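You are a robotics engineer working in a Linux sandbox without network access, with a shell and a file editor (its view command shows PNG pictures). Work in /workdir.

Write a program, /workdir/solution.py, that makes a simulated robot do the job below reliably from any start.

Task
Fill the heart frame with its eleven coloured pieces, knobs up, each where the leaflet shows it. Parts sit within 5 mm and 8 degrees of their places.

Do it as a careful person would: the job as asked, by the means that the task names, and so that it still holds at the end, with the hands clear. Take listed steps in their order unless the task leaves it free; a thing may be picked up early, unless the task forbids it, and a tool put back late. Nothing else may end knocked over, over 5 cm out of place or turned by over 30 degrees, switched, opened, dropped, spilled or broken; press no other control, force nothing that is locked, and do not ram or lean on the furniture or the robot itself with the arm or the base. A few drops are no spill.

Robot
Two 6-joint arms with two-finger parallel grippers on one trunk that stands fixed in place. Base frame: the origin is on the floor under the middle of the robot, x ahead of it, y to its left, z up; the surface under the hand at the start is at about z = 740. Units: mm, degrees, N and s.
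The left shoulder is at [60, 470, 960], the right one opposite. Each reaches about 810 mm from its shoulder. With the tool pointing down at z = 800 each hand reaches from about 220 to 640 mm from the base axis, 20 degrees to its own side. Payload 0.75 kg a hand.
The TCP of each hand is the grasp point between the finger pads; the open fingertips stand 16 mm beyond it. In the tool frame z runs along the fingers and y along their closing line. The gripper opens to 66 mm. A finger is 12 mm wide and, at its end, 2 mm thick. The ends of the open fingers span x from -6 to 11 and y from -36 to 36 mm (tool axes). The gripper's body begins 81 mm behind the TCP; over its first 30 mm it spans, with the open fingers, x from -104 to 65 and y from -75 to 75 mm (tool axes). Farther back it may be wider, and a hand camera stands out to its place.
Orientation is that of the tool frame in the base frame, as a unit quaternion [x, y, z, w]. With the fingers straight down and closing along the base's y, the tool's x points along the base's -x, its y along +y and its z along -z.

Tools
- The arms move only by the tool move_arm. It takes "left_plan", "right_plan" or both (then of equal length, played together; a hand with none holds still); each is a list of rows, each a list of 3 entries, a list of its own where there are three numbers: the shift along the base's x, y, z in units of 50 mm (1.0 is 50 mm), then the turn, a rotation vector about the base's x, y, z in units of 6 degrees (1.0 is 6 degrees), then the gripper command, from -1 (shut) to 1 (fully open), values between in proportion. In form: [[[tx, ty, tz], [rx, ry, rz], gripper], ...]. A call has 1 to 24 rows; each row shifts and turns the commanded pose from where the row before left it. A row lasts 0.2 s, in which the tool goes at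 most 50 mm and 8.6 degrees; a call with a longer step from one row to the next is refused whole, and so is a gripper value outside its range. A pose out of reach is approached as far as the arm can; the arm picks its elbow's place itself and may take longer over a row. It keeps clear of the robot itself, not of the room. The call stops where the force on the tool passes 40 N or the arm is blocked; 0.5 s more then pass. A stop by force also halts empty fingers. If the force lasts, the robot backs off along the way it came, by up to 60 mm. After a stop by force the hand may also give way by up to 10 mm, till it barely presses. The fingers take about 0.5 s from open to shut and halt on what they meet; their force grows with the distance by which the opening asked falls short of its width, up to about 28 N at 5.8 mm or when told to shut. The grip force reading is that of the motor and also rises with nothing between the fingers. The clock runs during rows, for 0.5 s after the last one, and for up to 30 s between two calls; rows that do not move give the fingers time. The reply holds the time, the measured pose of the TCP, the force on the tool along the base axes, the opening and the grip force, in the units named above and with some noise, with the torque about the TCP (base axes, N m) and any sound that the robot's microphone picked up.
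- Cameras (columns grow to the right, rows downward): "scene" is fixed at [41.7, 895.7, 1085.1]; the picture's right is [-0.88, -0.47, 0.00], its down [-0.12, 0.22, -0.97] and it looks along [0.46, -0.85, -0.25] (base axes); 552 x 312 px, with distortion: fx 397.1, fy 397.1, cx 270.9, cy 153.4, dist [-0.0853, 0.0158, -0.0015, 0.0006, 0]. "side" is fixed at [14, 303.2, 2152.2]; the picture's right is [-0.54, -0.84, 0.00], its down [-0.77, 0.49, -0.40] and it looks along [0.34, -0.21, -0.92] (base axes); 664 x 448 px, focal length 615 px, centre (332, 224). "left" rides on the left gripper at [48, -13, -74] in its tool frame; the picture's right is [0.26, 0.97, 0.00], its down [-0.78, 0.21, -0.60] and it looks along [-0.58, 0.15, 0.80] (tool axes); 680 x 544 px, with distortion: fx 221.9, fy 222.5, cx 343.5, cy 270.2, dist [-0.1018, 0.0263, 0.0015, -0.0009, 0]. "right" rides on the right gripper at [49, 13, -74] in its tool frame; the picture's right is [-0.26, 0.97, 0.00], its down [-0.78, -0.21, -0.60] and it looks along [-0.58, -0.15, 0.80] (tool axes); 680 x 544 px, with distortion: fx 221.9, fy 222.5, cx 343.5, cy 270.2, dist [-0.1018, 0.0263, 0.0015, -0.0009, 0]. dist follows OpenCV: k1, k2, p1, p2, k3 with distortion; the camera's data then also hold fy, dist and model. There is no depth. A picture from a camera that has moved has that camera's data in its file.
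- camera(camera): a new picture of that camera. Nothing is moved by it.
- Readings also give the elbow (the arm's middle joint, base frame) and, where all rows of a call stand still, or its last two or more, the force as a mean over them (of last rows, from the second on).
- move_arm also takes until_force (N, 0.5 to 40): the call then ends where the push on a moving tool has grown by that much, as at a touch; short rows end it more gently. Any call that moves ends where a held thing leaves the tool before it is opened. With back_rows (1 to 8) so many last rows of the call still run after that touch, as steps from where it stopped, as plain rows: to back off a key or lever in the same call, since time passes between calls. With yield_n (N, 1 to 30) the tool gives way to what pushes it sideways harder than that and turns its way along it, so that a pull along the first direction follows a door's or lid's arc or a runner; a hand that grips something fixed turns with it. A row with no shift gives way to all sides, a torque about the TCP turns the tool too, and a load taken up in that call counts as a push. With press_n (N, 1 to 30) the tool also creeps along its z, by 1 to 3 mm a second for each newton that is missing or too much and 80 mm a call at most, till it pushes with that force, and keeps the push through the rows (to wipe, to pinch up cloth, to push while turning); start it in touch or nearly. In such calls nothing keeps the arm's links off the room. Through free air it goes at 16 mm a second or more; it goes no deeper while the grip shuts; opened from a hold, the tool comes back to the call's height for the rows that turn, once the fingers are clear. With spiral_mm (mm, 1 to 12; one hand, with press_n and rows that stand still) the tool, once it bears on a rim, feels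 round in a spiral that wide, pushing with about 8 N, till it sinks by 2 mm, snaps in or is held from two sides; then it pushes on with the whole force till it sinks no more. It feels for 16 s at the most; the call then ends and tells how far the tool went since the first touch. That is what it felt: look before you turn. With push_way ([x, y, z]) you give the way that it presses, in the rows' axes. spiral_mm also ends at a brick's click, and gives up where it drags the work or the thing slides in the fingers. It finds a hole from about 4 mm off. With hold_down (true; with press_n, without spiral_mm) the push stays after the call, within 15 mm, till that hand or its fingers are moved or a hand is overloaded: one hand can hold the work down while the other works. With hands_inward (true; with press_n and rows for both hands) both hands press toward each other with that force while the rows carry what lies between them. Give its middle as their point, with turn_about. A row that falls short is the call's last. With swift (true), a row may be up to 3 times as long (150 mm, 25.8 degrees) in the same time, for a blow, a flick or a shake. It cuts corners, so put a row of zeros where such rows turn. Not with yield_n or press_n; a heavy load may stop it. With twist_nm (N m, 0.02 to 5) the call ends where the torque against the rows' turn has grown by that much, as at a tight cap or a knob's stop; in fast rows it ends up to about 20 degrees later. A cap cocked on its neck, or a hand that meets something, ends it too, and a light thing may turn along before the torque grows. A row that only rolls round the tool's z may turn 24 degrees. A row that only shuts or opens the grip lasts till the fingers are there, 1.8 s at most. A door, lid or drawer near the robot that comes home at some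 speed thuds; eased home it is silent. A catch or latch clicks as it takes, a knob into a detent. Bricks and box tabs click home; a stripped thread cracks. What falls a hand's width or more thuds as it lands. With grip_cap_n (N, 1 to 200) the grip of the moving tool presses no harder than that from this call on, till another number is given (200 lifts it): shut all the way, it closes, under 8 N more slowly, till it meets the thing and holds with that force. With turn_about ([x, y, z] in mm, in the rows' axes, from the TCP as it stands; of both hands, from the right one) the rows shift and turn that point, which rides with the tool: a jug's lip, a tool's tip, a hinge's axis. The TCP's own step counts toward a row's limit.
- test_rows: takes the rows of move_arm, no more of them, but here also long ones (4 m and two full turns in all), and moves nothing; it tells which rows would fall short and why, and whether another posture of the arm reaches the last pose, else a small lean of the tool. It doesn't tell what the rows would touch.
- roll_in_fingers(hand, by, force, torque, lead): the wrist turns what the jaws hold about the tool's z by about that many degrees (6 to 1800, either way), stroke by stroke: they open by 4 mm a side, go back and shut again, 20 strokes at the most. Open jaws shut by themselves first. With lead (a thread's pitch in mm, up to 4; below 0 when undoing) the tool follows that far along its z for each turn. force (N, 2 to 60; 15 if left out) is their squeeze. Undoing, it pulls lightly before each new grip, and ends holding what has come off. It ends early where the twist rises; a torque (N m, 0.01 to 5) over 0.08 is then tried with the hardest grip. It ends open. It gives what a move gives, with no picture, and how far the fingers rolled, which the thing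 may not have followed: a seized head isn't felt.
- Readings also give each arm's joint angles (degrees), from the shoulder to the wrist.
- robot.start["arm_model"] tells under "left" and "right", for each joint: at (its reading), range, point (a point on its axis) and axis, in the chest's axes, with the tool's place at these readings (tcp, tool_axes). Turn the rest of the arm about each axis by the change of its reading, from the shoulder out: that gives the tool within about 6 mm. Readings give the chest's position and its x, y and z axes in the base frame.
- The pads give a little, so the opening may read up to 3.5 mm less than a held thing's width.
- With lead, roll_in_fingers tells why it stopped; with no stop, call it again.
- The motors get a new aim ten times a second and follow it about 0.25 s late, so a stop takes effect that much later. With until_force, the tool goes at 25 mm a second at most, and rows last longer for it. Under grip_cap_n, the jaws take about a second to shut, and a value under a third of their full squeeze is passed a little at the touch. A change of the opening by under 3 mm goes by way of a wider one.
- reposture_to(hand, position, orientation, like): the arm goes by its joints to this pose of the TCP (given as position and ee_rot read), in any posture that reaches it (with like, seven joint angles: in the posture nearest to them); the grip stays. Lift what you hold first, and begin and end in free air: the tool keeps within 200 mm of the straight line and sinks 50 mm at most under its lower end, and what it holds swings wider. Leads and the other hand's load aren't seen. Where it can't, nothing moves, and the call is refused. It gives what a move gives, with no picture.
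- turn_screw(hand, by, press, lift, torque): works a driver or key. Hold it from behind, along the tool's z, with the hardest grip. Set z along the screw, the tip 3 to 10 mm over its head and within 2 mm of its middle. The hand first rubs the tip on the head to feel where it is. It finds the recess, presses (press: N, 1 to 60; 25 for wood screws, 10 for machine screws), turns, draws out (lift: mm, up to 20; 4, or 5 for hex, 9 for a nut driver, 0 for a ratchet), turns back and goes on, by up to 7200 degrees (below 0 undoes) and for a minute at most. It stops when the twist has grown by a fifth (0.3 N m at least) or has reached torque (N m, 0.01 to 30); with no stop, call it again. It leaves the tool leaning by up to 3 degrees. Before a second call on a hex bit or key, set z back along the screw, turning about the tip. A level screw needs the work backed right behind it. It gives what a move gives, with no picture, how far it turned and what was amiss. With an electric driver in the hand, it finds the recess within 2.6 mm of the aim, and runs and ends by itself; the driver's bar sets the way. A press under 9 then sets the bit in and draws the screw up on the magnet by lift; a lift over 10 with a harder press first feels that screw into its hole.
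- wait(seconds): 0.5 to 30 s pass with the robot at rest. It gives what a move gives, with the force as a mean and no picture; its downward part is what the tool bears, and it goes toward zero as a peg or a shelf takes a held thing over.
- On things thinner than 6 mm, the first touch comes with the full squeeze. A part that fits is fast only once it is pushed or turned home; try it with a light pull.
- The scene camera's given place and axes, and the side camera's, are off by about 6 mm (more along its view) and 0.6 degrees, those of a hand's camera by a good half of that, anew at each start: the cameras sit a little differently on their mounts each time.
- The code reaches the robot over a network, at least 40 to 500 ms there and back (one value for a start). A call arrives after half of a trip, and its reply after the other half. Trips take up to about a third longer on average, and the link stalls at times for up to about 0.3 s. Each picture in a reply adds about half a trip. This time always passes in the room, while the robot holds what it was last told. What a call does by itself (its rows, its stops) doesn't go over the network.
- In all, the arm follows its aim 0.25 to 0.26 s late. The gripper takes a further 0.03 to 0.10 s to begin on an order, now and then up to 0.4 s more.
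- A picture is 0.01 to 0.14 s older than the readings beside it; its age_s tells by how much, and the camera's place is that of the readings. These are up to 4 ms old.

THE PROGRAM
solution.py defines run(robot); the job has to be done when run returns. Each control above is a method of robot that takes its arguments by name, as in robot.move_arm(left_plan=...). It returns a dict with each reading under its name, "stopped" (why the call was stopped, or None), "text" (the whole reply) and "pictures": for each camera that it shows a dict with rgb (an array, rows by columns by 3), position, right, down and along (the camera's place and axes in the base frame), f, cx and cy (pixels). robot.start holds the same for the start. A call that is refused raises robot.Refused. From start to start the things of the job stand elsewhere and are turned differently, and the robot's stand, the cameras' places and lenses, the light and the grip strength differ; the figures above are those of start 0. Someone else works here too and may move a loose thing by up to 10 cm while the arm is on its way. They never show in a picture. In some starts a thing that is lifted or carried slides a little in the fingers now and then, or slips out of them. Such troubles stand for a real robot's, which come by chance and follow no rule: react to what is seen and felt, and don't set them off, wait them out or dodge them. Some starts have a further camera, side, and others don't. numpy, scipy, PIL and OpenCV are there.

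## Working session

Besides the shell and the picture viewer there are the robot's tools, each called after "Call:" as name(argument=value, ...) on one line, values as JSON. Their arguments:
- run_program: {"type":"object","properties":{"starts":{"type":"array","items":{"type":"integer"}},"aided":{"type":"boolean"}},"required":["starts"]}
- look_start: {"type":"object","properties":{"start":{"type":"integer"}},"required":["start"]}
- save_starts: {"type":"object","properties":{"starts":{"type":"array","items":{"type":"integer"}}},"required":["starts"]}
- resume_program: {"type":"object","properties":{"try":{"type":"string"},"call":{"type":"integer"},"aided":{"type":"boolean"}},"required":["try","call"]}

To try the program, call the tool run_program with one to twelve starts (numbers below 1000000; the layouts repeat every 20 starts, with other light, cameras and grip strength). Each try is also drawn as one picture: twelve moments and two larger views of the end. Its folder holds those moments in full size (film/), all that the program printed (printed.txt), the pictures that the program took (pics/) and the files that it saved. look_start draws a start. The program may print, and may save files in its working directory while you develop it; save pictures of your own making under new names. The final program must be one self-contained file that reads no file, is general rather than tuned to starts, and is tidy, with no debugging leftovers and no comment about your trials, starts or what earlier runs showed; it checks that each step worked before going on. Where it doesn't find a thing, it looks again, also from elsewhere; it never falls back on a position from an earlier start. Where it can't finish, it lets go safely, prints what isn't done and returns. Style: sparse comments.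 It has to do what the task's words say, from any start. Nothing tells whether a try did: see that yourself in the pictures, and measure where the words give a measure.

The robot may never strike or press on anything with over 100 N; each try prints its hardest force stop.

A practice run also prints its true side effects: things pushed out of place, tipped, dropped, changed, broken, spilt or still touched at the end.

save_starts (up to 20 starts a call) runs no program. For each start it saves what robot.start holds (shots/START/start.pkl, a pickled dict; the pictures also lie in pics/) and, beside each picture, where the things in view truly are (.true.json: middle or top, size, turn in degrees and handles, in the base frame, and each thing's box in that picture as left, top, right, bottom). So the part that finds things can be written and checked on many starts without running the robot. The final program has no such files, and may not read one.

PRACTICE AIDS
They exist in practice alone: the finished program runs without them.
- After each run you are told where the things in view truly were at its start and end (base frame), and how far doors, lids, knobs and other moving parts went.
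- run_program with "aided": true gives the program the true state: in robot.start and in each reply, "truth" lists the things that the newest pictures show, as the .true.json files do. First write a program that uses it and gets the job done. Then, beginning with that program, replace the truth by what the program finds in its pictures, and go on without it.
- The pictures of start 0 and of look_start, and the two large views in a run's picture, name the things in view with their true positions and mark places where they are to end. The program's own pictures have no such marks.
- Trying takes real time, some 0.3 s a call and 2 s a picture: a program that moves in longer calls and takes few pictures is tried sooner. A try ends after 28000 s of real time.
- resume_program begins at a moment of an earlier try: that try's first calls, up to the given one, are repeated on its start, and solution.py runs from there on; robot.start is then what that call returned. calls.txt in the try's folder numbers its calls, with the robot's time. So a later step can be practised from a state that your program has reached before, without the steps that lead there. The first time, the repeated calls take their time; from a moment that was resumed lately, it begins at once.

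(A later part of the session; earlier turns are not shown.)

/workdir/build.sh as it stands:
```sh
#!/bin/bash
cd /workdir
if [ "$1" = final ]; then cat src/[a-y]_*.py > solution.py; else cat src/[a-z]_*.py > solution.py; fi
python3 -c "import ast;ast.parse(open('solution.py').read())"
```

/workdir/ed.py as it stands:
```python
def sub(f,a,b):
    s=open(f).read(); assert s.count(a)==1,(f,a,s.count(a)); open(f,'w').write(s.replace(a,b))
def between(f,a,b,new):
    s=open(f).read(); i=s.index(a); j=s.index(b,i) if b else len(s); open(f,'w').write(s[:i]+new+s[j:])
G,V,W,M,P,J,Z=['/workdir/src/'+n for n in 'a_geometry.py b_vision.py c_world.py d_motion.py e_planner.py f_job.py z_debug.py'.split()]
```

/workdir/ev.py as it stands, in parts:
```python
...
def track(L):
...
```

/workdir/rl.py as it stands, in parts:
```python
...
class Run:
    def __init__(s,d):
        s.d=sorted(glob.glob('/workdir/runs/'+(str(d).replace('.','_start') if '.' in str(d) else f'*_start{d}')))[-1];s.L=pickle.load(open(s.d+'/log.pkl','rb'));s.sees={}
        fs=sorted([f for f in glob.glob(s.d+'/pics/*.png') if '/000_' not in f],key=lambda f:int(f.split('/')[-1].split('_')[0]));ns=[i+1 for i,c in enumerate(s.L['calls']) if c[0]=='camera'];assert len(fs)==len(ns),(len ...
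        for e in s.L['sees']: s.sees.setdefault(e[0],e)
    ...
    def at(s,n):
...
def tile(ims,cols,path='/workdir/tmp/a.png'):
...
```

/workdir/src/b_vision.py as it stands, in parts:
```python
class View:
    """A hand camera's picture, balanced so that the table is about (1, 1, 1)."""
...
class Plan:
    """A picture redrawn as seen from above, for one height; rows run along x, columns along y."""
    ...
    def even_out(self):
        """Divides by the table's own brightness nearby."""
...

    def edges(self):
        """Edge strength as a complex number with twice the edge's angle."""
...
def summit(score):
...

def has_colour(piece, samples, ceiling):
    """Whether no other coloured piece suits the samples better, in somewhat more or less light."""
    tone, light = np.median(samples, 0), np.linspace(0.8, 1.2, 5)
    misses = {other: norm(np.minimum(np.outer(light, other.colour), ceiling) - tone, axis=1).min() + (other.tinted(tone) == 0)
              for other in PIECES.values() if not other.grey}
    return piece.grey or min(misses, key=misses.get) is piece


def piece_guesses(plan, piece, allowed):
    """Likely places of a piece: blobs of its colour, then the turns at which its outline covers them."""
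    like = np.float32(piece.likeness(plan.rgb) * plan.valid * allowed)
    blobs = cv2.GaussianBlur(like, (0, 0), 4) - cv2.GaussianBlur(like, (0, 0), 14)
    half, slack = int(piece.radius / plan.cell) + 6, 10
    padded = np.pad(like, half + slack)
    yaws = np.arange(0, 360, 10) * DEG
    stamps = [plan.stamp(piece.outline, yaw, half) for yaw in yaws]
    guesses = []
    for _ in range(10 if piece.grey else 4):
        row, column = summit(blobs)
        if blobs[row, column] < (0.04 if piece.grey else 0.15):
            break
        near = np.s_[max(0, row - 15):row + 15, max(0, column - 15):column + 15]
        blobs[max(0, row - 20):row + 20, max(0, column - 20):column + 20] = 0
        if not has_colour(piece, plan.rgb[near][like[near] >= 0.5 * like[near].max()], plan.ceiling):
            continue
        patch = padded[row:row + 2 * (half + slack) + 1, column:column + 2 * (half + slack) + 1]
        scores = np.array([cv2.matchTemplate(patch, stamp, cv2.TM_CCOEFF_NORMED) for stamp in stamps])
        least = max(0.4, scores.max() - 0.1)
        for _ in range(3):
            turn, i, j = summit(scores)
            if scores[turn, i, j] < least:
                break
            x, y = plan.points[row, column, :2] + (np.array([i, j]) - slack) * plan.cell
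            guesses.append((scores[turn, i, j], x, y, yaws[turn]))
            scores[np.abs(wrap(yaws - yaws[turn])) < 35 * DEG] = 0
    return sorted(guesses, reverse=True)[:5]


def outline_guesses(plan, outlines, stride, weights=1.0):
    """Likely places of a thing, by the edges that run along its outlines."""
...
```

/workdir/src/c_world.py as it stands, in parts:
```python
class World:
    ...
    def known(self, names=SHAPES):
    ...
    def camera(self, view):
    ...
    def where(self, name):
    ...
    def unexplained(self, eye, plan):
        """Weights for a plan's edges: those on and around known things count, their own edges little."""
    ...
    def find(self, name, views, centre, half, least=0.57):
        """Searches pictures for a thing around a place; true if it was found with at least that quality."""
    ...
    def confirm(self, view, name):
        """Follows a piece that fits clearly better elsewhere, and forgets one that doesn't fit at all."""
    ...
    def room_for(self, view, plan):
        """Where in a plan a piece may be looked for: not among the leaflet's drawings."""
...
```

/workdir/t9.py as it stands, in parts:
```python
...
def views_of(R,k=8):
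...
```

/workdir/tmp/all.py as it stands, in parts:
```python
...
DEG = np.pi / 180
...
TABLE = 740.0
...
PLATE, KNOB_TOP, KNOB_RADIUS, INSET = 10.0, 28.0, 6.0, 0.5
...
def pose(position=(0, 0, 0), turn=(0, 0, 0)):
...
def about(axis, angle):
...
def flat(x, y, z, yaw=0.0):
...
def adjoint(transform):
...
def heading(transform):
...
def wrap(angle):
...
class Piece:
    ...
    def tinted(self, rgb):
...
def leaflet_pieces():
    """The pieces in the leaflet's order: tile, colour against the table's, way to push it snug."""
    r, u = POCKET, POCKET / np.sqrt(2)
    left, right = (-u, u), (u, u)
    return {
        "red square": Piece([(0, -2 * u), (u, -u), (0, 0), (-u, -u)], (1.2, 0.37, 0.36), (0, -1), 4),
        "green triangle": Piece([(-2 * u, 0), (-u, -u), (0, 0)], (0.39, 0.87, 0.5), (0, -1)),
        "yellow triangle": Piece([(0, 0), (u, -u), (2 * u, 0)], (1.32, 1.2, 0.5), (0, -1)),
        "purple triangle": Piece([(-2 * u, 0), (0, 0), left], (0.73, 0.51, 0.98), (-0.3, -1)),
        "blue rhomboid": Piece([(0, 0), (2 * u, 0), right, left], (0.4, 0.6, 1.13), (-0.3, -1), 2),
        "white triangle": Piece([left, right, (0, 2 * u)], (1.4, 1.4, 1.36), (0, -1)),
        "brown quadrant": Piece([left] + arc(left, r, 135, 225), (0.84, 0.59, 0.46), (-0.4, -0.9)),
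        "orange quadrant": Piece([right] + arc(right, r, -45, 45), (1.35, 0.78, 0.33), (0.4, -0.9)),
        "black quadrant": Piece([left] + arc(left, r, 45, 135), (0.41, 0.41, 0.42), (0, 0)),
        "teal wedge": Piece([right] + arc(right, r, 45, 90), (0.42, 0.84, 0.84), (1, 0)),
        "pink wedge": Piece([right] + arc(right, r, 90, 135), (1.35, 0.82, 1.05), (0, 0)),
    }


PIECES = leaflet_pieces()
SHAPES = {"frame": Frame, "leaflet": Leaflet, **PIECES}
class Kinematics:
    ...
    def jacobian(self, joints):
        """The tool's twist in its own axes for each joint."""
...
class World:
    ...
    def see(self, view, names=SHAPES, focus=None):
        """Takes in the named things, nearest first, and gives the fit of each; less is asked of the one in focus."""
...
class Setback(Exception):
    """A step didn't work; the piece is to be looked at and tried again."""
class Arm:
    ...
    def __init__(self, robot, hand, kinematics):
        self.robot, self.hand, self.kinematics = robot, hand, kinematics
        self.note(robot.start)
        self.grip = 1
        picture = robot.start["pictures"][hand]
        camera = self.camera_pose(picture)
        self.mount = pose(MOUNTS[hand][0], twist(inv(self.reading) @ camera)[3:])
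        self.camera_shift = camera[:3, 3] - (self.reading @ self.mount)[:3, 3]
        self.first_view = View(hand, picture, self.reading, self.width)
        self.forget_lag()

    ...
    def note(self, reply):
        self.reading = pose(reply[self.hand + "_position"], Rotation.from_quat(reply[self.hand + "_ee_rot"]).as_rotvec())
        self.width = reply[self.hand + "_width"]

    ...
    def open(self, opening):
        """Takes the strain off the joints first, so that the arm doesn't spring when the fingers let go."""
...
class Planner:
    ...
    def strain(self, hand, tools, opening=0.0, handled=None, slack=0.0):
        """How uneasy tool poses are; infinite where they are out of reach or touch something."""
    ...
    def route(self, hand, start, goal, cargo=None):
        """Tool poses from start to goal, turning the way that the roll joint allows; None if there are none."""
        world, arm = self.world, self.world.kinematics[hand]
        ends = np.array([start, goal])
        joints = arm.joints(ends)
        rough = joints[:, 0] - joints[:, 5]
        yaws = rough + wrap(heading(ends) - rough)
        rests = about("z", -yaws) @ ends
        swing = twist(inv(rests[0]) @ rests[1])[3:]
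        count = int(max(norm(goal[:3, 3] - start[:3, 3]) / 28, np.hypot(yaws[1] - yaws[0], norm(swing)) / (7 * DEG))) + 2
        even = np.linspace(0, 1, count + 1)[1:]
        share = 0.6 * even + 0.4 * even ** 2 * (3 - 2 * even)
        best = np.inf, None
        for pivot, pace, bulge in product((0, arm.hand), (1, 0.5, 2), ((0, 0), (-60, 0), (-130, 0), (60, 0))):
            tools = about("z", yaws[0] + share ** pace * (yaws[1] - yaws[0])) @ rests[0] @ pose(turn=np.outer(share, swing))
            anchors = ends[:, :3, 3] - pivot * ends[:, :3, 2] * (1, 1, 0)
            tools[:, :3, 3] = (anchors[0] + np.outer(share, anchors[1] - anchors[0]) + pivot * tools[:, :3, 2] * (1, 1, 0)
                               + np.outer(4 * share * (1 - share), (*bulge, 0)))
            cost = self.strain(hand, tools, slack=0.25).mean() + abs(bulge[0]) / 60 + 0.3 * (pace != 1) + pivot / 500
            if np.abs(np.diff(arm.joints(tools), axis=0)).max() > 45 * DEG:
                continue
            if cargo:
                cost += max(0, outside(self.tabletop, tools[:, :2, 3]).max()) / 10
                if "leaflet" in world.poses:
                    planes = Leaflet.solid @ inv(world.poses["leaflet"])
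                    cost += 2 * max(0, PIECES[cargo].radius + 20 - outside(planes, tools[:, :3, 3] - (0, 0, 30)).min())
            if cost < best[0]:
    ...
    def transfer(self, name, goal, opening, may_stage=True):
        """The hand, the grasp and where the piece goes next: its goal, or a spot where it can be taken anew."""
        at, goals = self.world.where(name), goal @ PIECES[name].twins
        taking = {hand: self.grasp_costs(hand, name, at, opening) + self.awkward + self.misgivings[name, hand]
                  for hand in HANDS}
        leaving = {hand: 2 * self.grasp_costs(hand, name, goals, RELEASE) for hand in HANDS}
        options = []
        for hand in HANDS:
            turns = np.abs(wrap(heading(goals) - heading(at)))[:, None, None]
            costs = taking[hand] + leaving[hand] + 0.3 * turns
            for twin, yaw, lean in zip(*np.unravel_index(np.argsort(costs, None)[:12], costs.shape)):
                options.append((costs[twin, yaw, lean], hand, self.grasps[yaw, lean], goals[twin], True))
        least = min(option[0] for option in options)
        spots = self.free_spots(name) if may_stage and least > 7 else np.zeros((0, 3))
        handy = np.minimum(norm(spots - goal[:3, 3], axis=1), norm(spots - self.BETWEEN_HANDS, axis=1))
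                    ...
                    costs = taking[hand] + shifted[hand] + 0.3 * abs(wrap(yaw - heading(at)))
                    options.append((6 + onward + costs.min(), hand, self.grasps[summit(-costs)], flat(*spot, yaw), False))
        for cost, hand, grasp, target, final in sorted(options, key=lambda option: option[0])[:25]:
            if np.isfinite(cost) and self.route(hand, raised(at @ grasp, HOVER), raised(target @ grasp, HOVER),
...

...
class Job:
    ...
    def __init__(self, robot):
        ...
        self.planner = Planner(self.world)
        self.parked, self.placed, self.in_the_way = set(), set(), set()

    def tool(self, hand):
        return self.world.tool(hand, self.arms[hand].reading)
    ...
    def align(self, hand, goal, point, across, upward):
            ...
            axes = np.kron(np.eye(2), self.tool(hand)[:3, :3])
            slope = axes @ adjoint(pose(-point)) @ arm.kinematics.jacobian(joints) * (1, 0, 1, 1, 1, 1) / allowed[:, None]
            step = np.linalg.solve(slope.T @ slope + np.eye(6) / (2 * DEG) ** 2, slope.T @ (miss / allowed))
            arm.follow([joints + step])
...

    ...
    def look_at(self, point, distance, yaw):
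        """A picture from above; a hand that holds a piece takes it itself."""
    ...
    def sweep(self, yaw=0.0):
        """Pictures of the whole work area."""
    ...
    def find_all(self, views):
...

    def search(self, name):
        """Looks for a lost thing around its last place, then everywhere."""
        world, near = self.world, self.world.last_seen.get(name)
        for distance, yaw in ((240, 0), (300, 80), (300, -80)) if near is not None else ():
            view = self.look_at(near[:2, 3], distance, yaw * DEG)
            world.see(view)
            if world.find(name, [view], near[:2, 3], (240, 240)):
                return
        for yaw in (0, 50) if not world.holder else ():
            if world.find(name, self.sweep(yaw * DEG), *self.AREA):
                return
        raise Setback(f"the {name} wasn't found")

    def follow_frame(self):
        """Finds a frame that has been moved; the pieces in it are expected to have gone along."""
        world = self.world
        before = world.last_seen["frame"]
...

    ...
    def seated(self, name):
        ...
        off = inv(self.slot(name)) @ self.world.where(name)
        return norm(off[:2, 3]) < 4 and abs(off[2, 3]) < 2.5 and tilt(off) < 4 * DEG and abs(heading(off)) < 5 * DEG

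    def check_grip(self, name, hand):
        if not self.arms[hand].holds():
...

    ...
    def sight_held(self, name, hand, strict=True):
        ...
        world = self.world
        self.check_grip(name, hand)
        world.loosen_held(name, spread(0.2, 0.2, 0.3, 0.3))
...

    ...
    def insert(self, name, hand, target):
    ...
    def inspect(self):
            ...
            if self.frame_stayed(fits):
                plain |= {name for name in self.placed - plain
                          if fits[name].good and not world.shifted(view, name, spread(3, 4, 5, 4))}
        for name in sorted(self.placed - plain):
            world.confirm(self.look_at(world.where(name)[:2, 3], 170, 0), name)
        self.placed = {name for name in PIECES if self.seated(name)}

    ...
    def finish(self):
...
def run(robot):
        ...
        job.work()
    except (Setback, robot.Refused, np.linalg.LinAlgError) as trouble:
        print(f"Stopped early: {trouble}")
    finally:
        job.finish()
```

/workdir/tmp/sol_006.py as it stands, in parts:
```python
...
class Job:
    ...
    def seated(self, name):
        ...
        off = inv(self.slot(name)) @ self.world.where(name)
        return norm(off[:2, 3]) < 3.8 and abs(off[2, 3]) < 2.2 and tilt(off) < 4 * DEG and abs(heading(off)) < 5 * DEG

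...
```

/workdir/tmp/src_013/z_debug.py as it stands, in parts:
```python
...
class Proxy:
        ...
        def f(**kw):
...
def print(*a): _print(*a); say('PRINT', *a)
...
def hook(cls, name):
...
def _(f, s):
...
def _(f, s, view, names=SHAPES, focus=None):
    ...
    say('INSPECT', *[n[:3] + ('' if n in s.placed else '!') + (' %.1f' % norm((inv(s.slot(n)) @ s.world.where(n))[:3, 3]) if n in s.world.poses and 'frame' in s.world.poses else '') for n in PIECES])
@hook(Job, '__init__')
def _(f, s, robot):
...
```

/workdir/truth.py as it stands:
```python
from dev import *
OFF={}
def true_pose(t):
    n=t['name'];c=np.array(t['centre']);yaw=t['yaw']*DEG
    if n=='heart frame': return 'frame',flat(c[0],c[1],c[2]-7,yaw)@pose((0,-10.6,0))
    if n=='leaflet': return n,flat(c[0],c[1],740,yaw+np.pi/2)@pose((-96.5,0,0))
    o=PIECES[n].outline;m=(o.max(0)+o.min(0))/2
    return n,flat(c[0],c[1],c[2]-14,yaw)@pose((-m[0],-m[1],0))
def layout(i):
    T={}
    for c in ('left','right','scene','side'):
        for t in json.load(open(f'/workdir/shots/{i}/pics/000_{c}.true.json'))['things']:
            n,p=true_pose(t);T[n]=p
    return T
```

```bash
cd /workdir && cat > tmp/lost5.py <<'E'
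import sys;sys.path.insert(0,'/workdir')
from rl import *
from ev import track
ims=[]
for d,name,ns in (('28','white triangle',(428,431)),('37','white triangle',(232,235,364)),('32','white triangle',(300,))):
    R=Run('013.'+d);TR=track(R.L)
    for n in ns:
        W,v=R.at(n);W.see(v);T=TR[n];true=W.poses['frame']@inv(T['frame'])@T[name];W.last_seen[name]=true
        plan=Plan(W,v,TABLE+PLATE,true[:2,3],(200,200));plan.even_out();eye=W.camera(v)[:3,3];w=W.unexplained(eye,plan)
        print(d,n,'true',true[:3,3].round(),round(heading(true)/DEG),[(round(float(s),2),int(x),int(y),round(a/DEG)) for s,x,y,a in outline_guesses(plan,[PIECES[name].outline],1,w)])
        ims.append(cv2.resize(np.hstack([(plan.rgb*150).clip(0,255).astype(np.uint8)[...,::-1],np.repeat((np.abs(plan.edges()*w)*255).astype(np.uint8)[...,None],3,2)]),(800,400)))
tile(ims,2)
E
OMP_NUM_THREADS=1 python3 tmp/lost5.py
```

```text
28 428 true [386.  15. 752.] 104 [(0.46, 386, 11, 100), (0.41, 364, 51, 60), (0.4, 384, 27, 95)]
28 431 true [386.  15. 752.] 104 [(0.45, 384, 16, 105), (0.37, 380, 6, 330), (0.36, 348, -61, 120)]
37 232 true [453. -22. 746.] -91 [(0.46, 517, 47, 285), (0.42, 417, -72, 135), (0.41, 413, -66, 125)]
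37 235 true [454. -23. 746.] -91 [(0.46, 513, -52, 245), (0.45, 509, -72, 225), (0.45, 511, -62, 235)]
37 364 true [454. -23. 746.] -91 [(0.44, 514, 72, 305), (0.43, 456, -23, 270), (0.42, 516, 54, 290)]
32 300 true [ 459. -101.  746.] -92 [(0.42, 519, -57, 290), (0.39, 513, -67, 295), (0.39, 519, -69, 280)]
```

View /workdir/tmp/a.png

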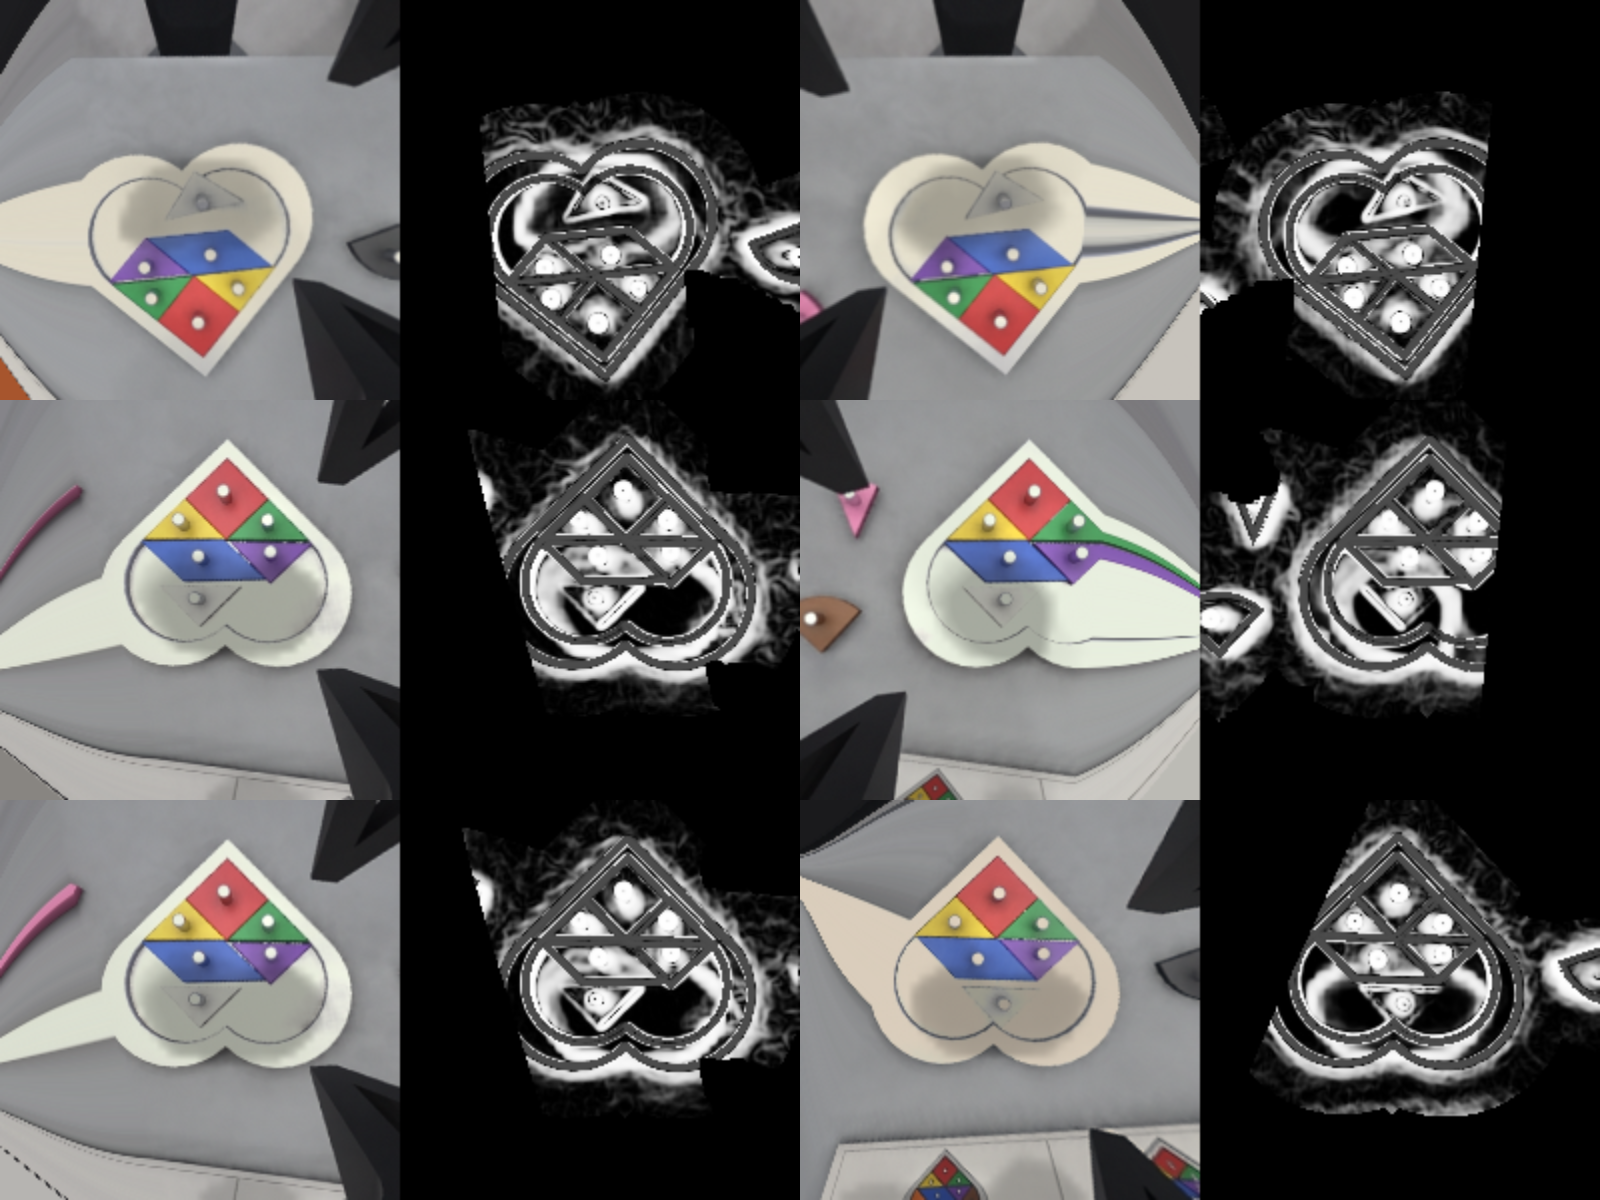

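```bash
cd /workdir && python3 - <<'E'
from ed import *
between(W,'        plan.even_out()\n','        for score, x, y, yaw in guesses:','''        eye, room = self.camera(view)[:3, 3], self.room_for(view, plan)
        guesses, props = [], [(8, np.eye(4)), (18, np.eye(4))]
        if name in self.last_seen and name not in self.poses:
            guesses = outline_guesses(plan, [PIECES[name].outline], 1, room * self.unexplained(eye, plan))
            props += [(15, lean) for lean in self.LEANS]
        plan.even_out()
        guesses += piece_guesses(plan, PIECES[name], room)
''')
E
OMP_NUM_THREADS=1 python3 tmp/lost3.py; OMP_NUM_THREADS=1 python3 tmp/lost4.py
```

```text
28 233 blue rhomboid tilt [47] True [  10.6   -0.5    5.  -179.5   46.1] 3.6
28 235 blue rhomboid tilt [47] True [10.2 -1.1  0.3  1.9 44.1] 3.3
28 238 blue rhomboid tilt [47] True [10.8 -0.9  3.2  1.8 44.4] 3.2
28 278 blue rhomboid tilt [47] True [10.5 -0.4  5.   0.5 46.4] 3.9
28 280 blue rhomboid tilt [47] True [10.2 -0.8  1.1  1.1 44.1] 3.5
28 283 blue rhomboid tilt [47] True [10.4  1.4  1.3  1.2 44.4] 3.5
28 426 white triangle tilt [21] True [-5.7 -1.   3.7 -0.7 19.2] 3.5
28 428 white triangle tilt [21] False  2.1
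28 431 white triangle tilt [21] False  2.5
37 229 white triangle tilt [0] True [-0.3  0.4  0.2 -0.1  0. ] 3.6
37 232 white triangle tilt [0] True [-3.1  0.2  0.3  4.2  0. ] 3.3
37 235 white triangle tilt [0] True [-3.8 -1.9 16.6  0.9  9.4] 3.1
37 364 white triangle tilt [0] True [-4.5  4.   0.3  1.3  0. ] 3.3
34 306 white triangle tilt [17] True [-1.2 -0.3 -1.4  1.3  5.5] 3.4
34 308 white triangle tilt [17] True [-1.7  0.1 -3.8  1.   0. ] 4.6
34 311 white triangle tilt [17] True [-2.  -0.2 -1.2  1.2  1.6] 2.7
32 298 white triangle tilt [0] True [-0.8 -0.1  0.2  0.1  0. ] 2.6
32 300 white triangle tilt [0] False  2.5
28 681 black quadrant tilt [11] True [-0.7  1.3 -7.   1.9  0. ] 3.4
28 428 true [386.  15. 752.] 104
    True 0.76 0.33 0.58 0.51 True [392.   8.] 104 [386.  14. 754.] 31
    True 0.73 0.38 0.58 0.39 True [392.   7.] 114 [386.  13. 756.] 27
    True 0.72 0.72 0.35 0.51 True [383.  10.] 100 [382.  15. 757.] 25
    False 0.79 0.32 0.29 0.39 False [429. 202.] 65 [433. 206. 740.] 0
    False 0.6 0.93 1.0 0.39 True [423. 195.] 65 [431. 196. 756.] 17
28 431 true [386.  15. 752.] 104
    True 0.73 0.21 0.51 0.51 True [388.  14.] 109 [386.  13. 754.] 29
    True 0.72 0.4 0.47 0.51 True [386.  21.] 101 [384.  19. 752.] 30
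    True 0.72 0.38 0.54 0.36 True [385.  27.] 95 [384.  19. 754.] 32
    False 0.35 0.24 0.93 0.86 False [181. -74.] 50 [180. -73. 740.] 0
    False 0.35 0.01 0.71 0.62 True [417.  76.] -166 [421.  79. 759.] 26
37 232 true [453. -22. 746.] -91
    True 0.73 0.45 1.0 0.51 True [457. -18.] -94 [452. -15. 764.] 9
    True 0.73 0.47 1.0 0.38 True [458. -13.] -84 [452. -15. 763.] 10
    True 0.72 0.38 0.71 0.51 True [453. -20.] -90 [452. -15. 765.] 8
    False 0.85 0.27 0.76 0.54 False [321.   6.] 90 [321.   5. 746.] 0
    False 0.76 0.28 0.96 0.54 True [322.   6.] 90 [322.   5. 748.] 3
37 235 true [454. -23. 746.] -91
    True 0.74 0.51 0.69 0.43 True [457. -19.] -94 [453. -22. 762.] 22
    True 0.71 0.82 1.0 0.43 True [450. -26.] -94 [450. -24. 761.] 11
    True 0.7 0.8 1.0 0.43 True [453. -21.] -90 [450. -23. 757.] 6
    False 0.42 0.3 0.29 0.55 True [496.  43.] -50 [499.  43. 748.] 4
    False 0.4 0.34 0.87 0.38 True [ 379. -162.] 160 [ 373. -161.  759.] 25
37 364 true [454. -23. 746.] -91
    True 0.74 0.37 1.0 0.51 True [457. -18.] -94 [453. -16. 764.] 9
    True 0.74 0.41 0.98 0.37 True [458. -14.] -84 [453. -16. 763.] 11
    True 0.72 0.41 0.71 0.51 True [454. -17.] -90 [453. -16. 764.] 8
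    False 0.64 0.39 0.85 0.43 True [464. -12.] 144 [457. -14. 755.] 21
    False 0.63 0.6 1.0 0.43 True [463.  -9.] 140 [457. -13. 754.] 10
32 300 true [ 459. -101.  746.] -92
    False 0.67 0.62 0.91 0.38 True [421.  53.] -79 [425.  63. 763.] 26
    False 0.6 0.19 0.84 0.38 True [428.  55.] -71 [428.  60. 762.] 31
```

```bash
cd /workdir && diff tmp/src_013/b_vision.py src/b_vision.py; diff tmp/src_013/c_world.py src/c_world.py; cat t7.py | head -30; cat t9.py t10.py; cat tmp/fi.py | head -30
```

```text
234,238c234,241
< def frame_guesses(plan):
<     edges = plan.edges()
<     edges = [cv2.GaussianBlur(np.float32(part), (0, 0), 1.5)[::2, ::2] for part in (edges.real, edges.imag)]
<     marks = np.vstack([edge_marks(heart(radius), 0, TOP, 4) for radius in (OUTER, POCKET)])
<     half = int(Frame.radius / plan.cell / 2) + 2
---
> def outline_guesses(plan, outlines, stride, weights=1.0):
>     """Likely places of a thing, by the edges that run along its outlines."""
>     edges = plan.edges() * weights
>     edges = [cv2.GaussianBlur(np.float32(part), (0, 0), (1 + stride) / 2)[::stride, ::stride]
>              for part in (edges.real, edges.imag)]
>     cell = stride * plan.cell
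>     marks = np.vstack([edge_marks(outline, 0, TOP, cell) for outline in outlines])
>     half = int(norm(marks[:, :2], axis=1).max() / cell) + 2
242c245
<         cells = (marks[:, 0] + 1j * marks[:, 1]) * turn / plan.cell / 2
---
>         cells = (marks[:, 0] + 1j * marks[:, 1]) * turn / cell
248,249c251,256
<         guesses.append((score[row, column], plan.x[2 * row], plan.y[2 * column], yaw))
<     return sorted(guesses, reverse=True)[:3]
---
>         guesses.append((score[row, column], plan.x[stride * row], plan.y[stride * column], yaw))
>     distinct = []
>     for guess in sorted(guesses, reverse=True):
>         if all(norm(np.subtract(guess, other)[1:3]) > 8 or abs(wrap(guess[3] - other[3])) > 7 * DEG for other in distinct):
>             distinct.append(guess)
>     return distinct[:3]
7a8
>     LEANS = pose((0, 0, PLATE)) @ pose(turn=lifted(arc((0, 0), 30 * DEG, 0, 315, 45), 0)) @ pose((0, 0, -PLATE))
222c223,224
<             yield from ((score, flat(x, y, TABLE, yaw), False) for score, x, y, yaw in frame_guesses(plan))
---
>             for score, x, y, yaw in outline_guesses(plan, [heart(OUTER), heart(POCKET)], 2):
>                 yield score, flat(x, y, TABLE, yaw), False
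223a226,230
>         eye, room = self.camera(view)[:3, 3], self.room_for(view, plan)
>         guesses, props = [], [(8, np.eye(4)), (18, np.eye(4))]
>         if name in self.last_seen and name not in self.poses:
>             guesses = outline_guesses(plan, [PIECES[name].outline], 1, room * self.unexplained(eye, plan))
>             props += [(15, lean) for lean in self.LEANS]
225,226c232,233
<         eye = self.camera(view)[:3, 3]
<         for score, x, y, yaw in piece_guesses(plan, PIECES[name], self.room_for(view, plan)):
---
>         guesses += piece_guesses(plan, PIECES[name], room)
>         for score, x, y, yaw in guesses:
232c239,247
<                 yield from ((score, pose(height * ray) @ at, True) for height in (8, 18))
---
>                 yield from ((score, pose(height * ray) @ at @ lean, True) for height, lean in props)
> 
>     def unexplained(self, eye, plan):
>         """Weights for a plan's edges: those on and around known things count, their own edges little."""
>         points = (plan.points + 5 * (eye - plan.points) / (eye[2] - TABLE)).reshape(-1, 3)
>         gaps = [outside(PIECES[name].sides, place(inv(self.where(name)), points)[:, :2]) for name in self.known(PIECES)]
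>         if "frame" in self.poses:
>             gaps += [heart_distance(place(inv(self.poses["frame"]), points), radius) for radius in (POCKET, OUTER)]
>         return (np.where(np.abs(gaps).min(0) < 4, 0.3, 1) * (np.min(gaps, 0) < 50)).reshape(plan.valid.shape)
235c250
<         """Whether a fit shows enough of the thing, in its own colour and not where another piece is."""
---
>         """Whether a fit shows enough of the thing, in its own colour, not in the rim and not where another piece is."""
238a254,257
>         if "frame" in self.poses:
>             core = place(inv(self.poses["frame"]) @ at, PIECES[name].marks[:, :3] * (0.8, 0.8, 0))
>             if ((heart_distance(core, POCKET) > 0) & (heart_distance(core, OUTER) < 0) & (core[:, 2] < RIM - 5)).any():
>                 return False
# fit qualities on all logged views -> tmp/q_<tag>.pkl
from rl import *
from multiprocessing import Pool
def one(d):
    R=Run(d);out={}
    for n in R.sees:
        W,v=R.at(n);held=list(W.holder);F=W.see(v)
        for a,f in F.items():
            if f.extent>45: out[d,n,a,a in held]=float(f.quality)
    return out
if __name__=='__main__':
    Q={}
    for o in Pool(2).map(one,list(range(25,40))+[44],1): Q.update(o)
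    pickle.dump(Q,open(f'tmp/q_{sys.argv[1]}.pkl','wb'))
# survey replays: candidates for the grey pieces
from rl import *
from ev import track
def views_of(R,k=8):
    vs=[];arms={h:Arm(type('r',(),{'start':R.L['start']}),h,Kinematics(R.L['start'],h)) for h in HANDS}
    for n in list(R.files)[:k]:
        (h,p),=R.L['calls'][n-1][2]['pictures'].items();a=arms[h];p=R.pic(n)
        v=View(h,p,pose(-a.camera_shift)@a.camera_pose(p)@inv(a.mount),R.L['calls'][n-2][2][h+'_width']);v.n=n;vs.append(v)
    return vs
if __name__=='__main__':
  for d in sys.argv[1:]:
    R=Run(d);vs=views_of(R);J=Job(type('r',(),{'start':R.L['start']}));W=J.world;T=track(R.L)[18]
    J.find_all(vs)
    print(d,{n[:3]:int(norm((W.poses[n]-T[n])[:2,3])) if n in W.poses and n in T else '-' for n in SHAPES})
    for name in ('black quadrant','white triangle'):
        W.forget(name);others=[W.where(o)[:3,3] for o in W.known(PIECES)]
        for v in vs:
            W.enter(v)
            for score,at,pr in W.trials(v,name,*Job.AREA):
                f=W.fit(v,name,at,spread(4,5,9,5) if pr else spread(4,.2,.2,5))
                if f.quality>.5 and f.share>.45 and all(norm(at[:3,3]-o)>12 for o in others):
                    k=f.trace.match(np.zeros((1,6)),1.5)[0][0];kind=f.trace.kind
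                    print('  ',name[:3],v.n,'TRUE ' if norm((at-T[name])[:2,3])<25 else 'false',at[:2,3].round(),int(pr),f'score {score:.2f} q {f.quality:.2f} share {f.share:.2f} ext {f.extent:.0f} knob {k[kind==KNOB].mean() if (kind==KNOB).any() else -1:.2f}')
from t9 import *
from multiprocessing import Pool
def one(d):
    R=Run(d);vs=views_of(R);J=Job(type('r',(),{'start':R.L['start']}));W=J.world;T=track(R.L)[18];t0=time.time()
    J.find_all(vs);out=[f"{d} {time.time()-t0:.0f}s "+' '.join(n[:3]+(str(int(norm((W.poses[n]-T[n])[:2,3]))) if n in W.poses and n in T else '-') for n in SHAPES)];rows=[]
    for name in PIECES:
        keep=W.poses.get(name);W.forget(name);others=[W.where(o)[:3,3] for o in W.known(PIECES)]
        for v in vs:
            W.enter(v)
            for score,at,pr in W.trials(v,name,*Job.AREA):
                f=W.fit(v,name,at,spread(4,5,9,5) if pr else spread(4,.2,.2,5))
                if f.quality-.12*pr>.5 and f.share>.45 and all(norm(at[:3,3]-o)>12 for o in others) and name in T:
                    k=f.trace.match(np.zeros((1,6)),1.5)[0][0];kind=f.trace.kind
                    rows.append((d,name,v.n,norm((at-T[name])[:2,3])<25,score,f.quality-.12*pr,f.share,f.extent,k[kind==KNOB].mean() if (kind==KNOB).any() else -1,at[:2,3].round()))
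        if keep is not None: W.put(name,keep,spread(1,.1,.1,1))
    return out,rows
if __name__=='__main__':
    rows=[]
    for o,r in Pool(2).imap(one,list(range(25,40))+[44]): print(*o);rows+=r
    pickle.dump(rows,open('tmp/finds.pkl','wb'))
import pickle,numpy as np
R=pickle.load(open('tmp/finds.pkl','rb'));best={}
for r in R:
    m=r[5]*min(1,r[6]/.8)*min(1,r[7]/100)+.3*r[4];k=r[0],r[1],bool(r[3])
    if k not in best or m>best[k][0]: best[k]=(m,r)
f=lambda m,r:f'{r[0]} {r[1][:5]} {r[2]} merit {m:.2f} score {r[4]:.2f} q {r[5]:.2f} sh {r[6]:.2f} ext {r[7]:.0f} knob {r[8]:.2f} {r[9]}'
print('weakest true');[print('  ',f(*v)) for v in sorted([v for k,v in best.items() if k[2]],key=lambda v:v[0])[:14]]
print('strongest false');[print('  ',f(*v)) for v in sorted([v for k,v in best.items() if not k[2]],key=lambda v:-v[0])[:22]]
```

```bash
cd /workdir && python3 - <<'E'
from ed import *
between(V,'def has_colour','def piece_guesses','''def has_colour(piece, samples, ceiling):
    """Whether no other piece suits the samples better, in somewhat more or less light."""
    tone, light = np.median(samples, 0), np.linspace(0.8, 1.2, 5)
    if piece.grey:
        return tone.mean() > 0.7 if piece.value > 1 else tone.mean() < 0.9

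    def misfit(other):
        return norm(np.minimum(np.outer(light, other.colour), ceiling) - tone, axis=1).min() + (other.tinted(tone) == 0)

    return min((other for other in PIECES.values() if not other.grey), key=misfit) is piece


''')
sub(V,'''        if all(norm(np.subtract(guess, other)[1:3]) > 8 or abs(wrap(guess[3] - other[3])) > 7 * DEG for other in distinct):
''','''        apart = [np.subtract(guess, other) for other in distinct]
        if all(np.hypot(x, y) > 8 or abs(wrap(yaw)) > 7 * DEG for _, x, y, yaw in apart):
''')
sub(M,"        self.first_view = View(hand, picture, self.reading, self.width)\n","")
sub(M,'''        self.reading = pose(reply[self.hand + "_position"], Rotation.from_quat(reply[self.hand + "_ee_rot"]).as_rotvec())
        self.width''','''        turn = Rotation.from_quat(reply[self.hand + "_ee_rot"]).as_rotvec()
        self.reading = pose(reply[self.hand + "_position"], turn)
        self.width''')
between(P,'        count = int(max(norm(goal[:3, 3] - start','            cost = self.strain(hand, tools, slack=0.25)','''        turning = np.hypot(yaws[1] - yaws[0], norm(swing))
        count = int(max(norm(goal[:3, 3] - start[:3, 3]) / 28, turning / (7 * DEG))) + 2
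        even = np.linspace(0, 1, count + 1)[1:]
        share = 0.6 * even + 0.4 * even ** 2 * (3 - 2 * even)
        leans = rests[0] @ pose(turn=np.outer(share, swing))
        best = np.inf, None
        for pivot, pace, bulge in product((0, arm.hand), (1, 0.5, 2), (0, -60, -130, 60)):
            tools = about("z", yaws[0] + share ** pace * (yaws[1] - yaws[0])) @ leans
            anchors = ends[:, :3, 3] - pivot * ends[:, :3, 2] * (1, 1, 0)
            line = anchors[0] + np.outer(share, anchors[1] - anchors[0])
            detour = np.outer(4 * share * (1 - share), (bulge, 0, 0))
            tools[:, :3, 3] = line + detour + pivot * tools[:, :3, 2] * (1, 1, 0)
''')
sub(P,"abs(bulge[0]) / 60","abs(bulge) / 60")
sub(P,'''                    options.append((6 + onward + costs.min(), hand, self.grasps[summit(-costs)], flat(*spot, yaw), False))
''','''                    grasp = self.grasps[summit(-costs)]
                    options.append((6 + onward + costs.min(), hand, grasp, flat(*spot, yaw), False))
''')
sub(J,'''            slope = axes @ adjoint(pose(-point)) @ arm.kinematics.jacobian(joints) * (1, 0, 1, 1, 1, 1) / allowed[:, None]
''','''            jacobian = arm.kinematics.jacobian(joints) * (1, 0, 1, 1, 1, 1)
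            slope = axes @ adjoint(pose(-point)) @ jacobian / allowed[:, None]
''')
sub(J,"    def check_grip(self, name, hand):","    def check_grip(self, hand):")
s=open(J).read().replace("self.check_grip(name, hand)","self.check_grip(hand)");open(J,'w').write(s)
sub(J,"        self.parked, self.placed, self.in_the_way = set(), set(), set()\n","        self.parked, self.placed, self.in_the_way = set(), set(), set()\n        self.searches = Counter()\n")
between(J,'    def search(self','    def follow_frame','''    def search(self, name):
        """Looks for a lost thing around its last place, then everywhere; a new search looks from new sides."""
        world, near = self.world, self.world.last_seen.get(name)
        turn = (0, 35, -35, 18, -18)[self.searches[name] % 5]
        self.searches[name] += 1
        for distance, yaw in ((240, 0), (300, 80), (300, -80)) if near is not None else ():
            view = self.look_at(near[:2, 3], distance, (yaw + turn) * DEG)
            world.see(view)
            if world.find(name, [view], near[:2, 3], (240, 240)):
                return
        for yaw in (turn, 50) if not world.holder else ():
            if world.find(name, self.sweep(yaw * DEG), *self.AREA):
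                return
        raise Setback(f"the {name} wasn't found")

''')
sub(J,"return norm(off[:2, 3]) < 4 and abs","return norm(off[:2, 3]) < 3.8 and abs")
sub(J,'''        for name in sorted(self.placed - plain):
            world.confirm(self.look_at(world.where(name)[:2, 3], 170, 0), name)
''','''        for name in world.known(sorted(self.placed - plain)):
            world.confirm(self.look_at(world.where(name)[:2, 3], 170, 0), name)
''')
sub(J,"                plain |= {name for name in self.placed - plain\n","                plain |= {name for name in world.known(self.placed - plain)\n")
sub(J,"    except (Setback, robot.Refused, np.linalg.LinAlgError) as trouble:\n        print(f\"Stopped early: {trouble}\")\n    finally:\n        job.finish()","    except Exception as trouble:\n        print(f\"Stopped early: {trouble!r}\")\n    job.finish()")
sub(Z,"@hook(Job, '__init__')","@hook(Job, 'work')\ndef _(f, s):\n    try: f(s)\n    except Exception: print('CRASH', traceback.format_exc()); raise\n@hook(Job, '__init__')")
E
./build.sh && awk 'length>120{print FILENAME":"FNR, length}' src/[a-y]_*.py
export OMP_NUM_THREADS=1
cat > t11.py <<'E'
# survey replays
from t9 import *
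from multiprocessing import Pool
def one(d):
    R=Run(d);vs=views_of(R);J=Job(type('r',(),{'start':R.L['start']}));W=J.world;T=track(R.L)[18];t0=time.time()
    J.find_all(vs);return f"{d} {time.time()-t0:.0f}s "+' '.join(n[:3]+(str(int(norm((W.poses[n]-T[n])[:2,3]))) if n in W.poses and n in T else '-') for n in SHAPES)
if __name__=='__main__':
    for o in Pool(2).imap(one,[f'009.{i}' for i in (25,26,27,28,29,30,31,44)]+[f'010.{i}' for i in range(32,40)]): print(o)
E
python3 t11.py; python3 tmp/lost3.py | cut -c1-90; python3 t2.py | tail -4
```

```text
009.25 32s fra6 lea0 red3 gre8 yel7 pur4 blu10 whi2 bro2 ora10 bla7 tea9 pin6
009.26 32s fra6 lea9 red7 gre9 yel7 pur7 blu9 whi8 bro6 ora10 bla8 tea9 pin7
009.27 30s fra1 lea3 red0 gre2 yel1 pur1 blu2 whi4 bro1 ora2 bla1 tea1 pin2
009.28 30s fra4 lea8 red4 gre6 yel4 pur2 blu5 whi2 bro3 ora5 bla4 tea7 pin3
009.29 32s fra4 lea8 red5 gre2 yel3 pur5 blu1 whi6 bro4 ora2 bla3 tea2 pin5
009.30 31s fra3 lea3 red2 gre4 yel3 pur2 blu4 whi6 bro2 ora3 bla3 tea3 pin4
009.31 30s fra3 lea1 red3 gre7 yel5 pur4 blu7 whi3 bro2 ora6 bla6 tea6 pin5
009.44 30s fra1 lea9 red1 gre0 yel2 pur1 blu1 whi4 bro1 ora1 bla1 tea2 pin0
010.32 29s fra1 lea3 red3 gre3 yel1 pur2 blu2 whi3 bro2 ora1 bla1 tea0 pin3
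010.33 32s fra1 lea6 red3 gre1 yel1 pur2 blu2 whi0 bro0 ora2 bla1 tea0 pin3
010.34 27s fra6 lea3 red7 gre8 yel6 pur8 blu6 whi8 bro5 ora8 bla6 tea6 pin7
010.35 27s fra6 lea8 red6 gre6 yel4 pur6 blu5 whi4 bro6 ora5 bla6 tea5 pin7
010.36 27s fra5 lea11 red4 gre5 yel4 pur5 blu4 whi6 bro4 ora4 bla4 tea5 pin3
010.37 29s fra0 lea9 red2 gre1 yel1 pur1 blu1 whi0 bro1 ora2 bla1 tea3 pin0
010.38 32s fra3 lea2 red3 gre4 yel3 pur3 blu4 whi7 bro3 ora4 bla2 tea3 pin5
010.39 30s fra2 lea5 red3 gre4 yel2 pur3 blu3 whi2 bro0 ora4 bla3 tea3 pin2
28 233 blue rhomboid tilt [47] True [  10.6   -0.5    5.  -179.5   46.1] 3.2
28 235 blue rhomboid tilt [47] True [10.2 -1.1  0.3  1.9 44.1] 2.9
28 238 blue rhomboid tilt [47] True [10.8 -0.9  3.2  1.8 44.4] 2.8
28 278 blue rhomboid tilt [47] True [10.5 -0.4  5.   0.5 46.4] 4.2
28 280 blue rhomboid tilt [47] True [10.2 -0.8  1.1  1.1 44.1] 2.8
28 283 blue rhomboid tilt [47] True [10.4  1.4  1.3  1.2 44.4] 3.0
28 426 white triangle tilt [21] True [-5.7 -1.   3.7 -0.7 19.2] 3.4
28 428 white triangle tilt [21] False  1.6
28 431 white triangle tilt [21] False  3.2
37 229 white triangle tilt [0] True [-0.3  0.4  0.2 -0.1  0. ] 3.6
37 232 white triangle tilt [0] True [-3.1  0.2  0.3  4.2  0. ] 3.3
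37 235 white triangle tilt [0] True [-3.8 -1.9 16.6  0.9  9.4] 3.2
37 364 white triangle tilt [0] True [-4.5  4.   0.3  1.3  0. ] 3.6
34 306 white triangle tilt [17] True [-1.2 -0.3 -1.4  1.3  5.5] 3.6
34 308 white triangle tilt [17] True [-1.7  0.1 -3.8  1.   0. ] 3.2
34 311 white triangle tilt [17] True [-2.  -0.2 -1.2  1.2  1.6] 3.6
32 298 white triangle tilt [0] True [-0.8 -0.1  0.2  0.1  0. ] 4.0
32 300 white triangle tilt [0] False  3.9
28 681 black quadrant tilt [11] True [-0.7  1.3 -7.   1.9  0. ] 3.5
16 L r0 l-20 r25 r-10 l0>r-10 r-10 r20 l30>r0 l30 l0>r-5 r-15 5
17 L r0 l0 l10 r20 l15 r-20 r30 l30 l10 l-5>l30 r-15 4
18 L r0 l15 l0>l30 r0 l30 r-5 r-10 l25>r30 r-20 r30 r20 7
19 L r-5 l-20 l0>r0 r-25 l30 r-25 r0>l15 l0>r-5 l30 l-5>r15 r20 7
```

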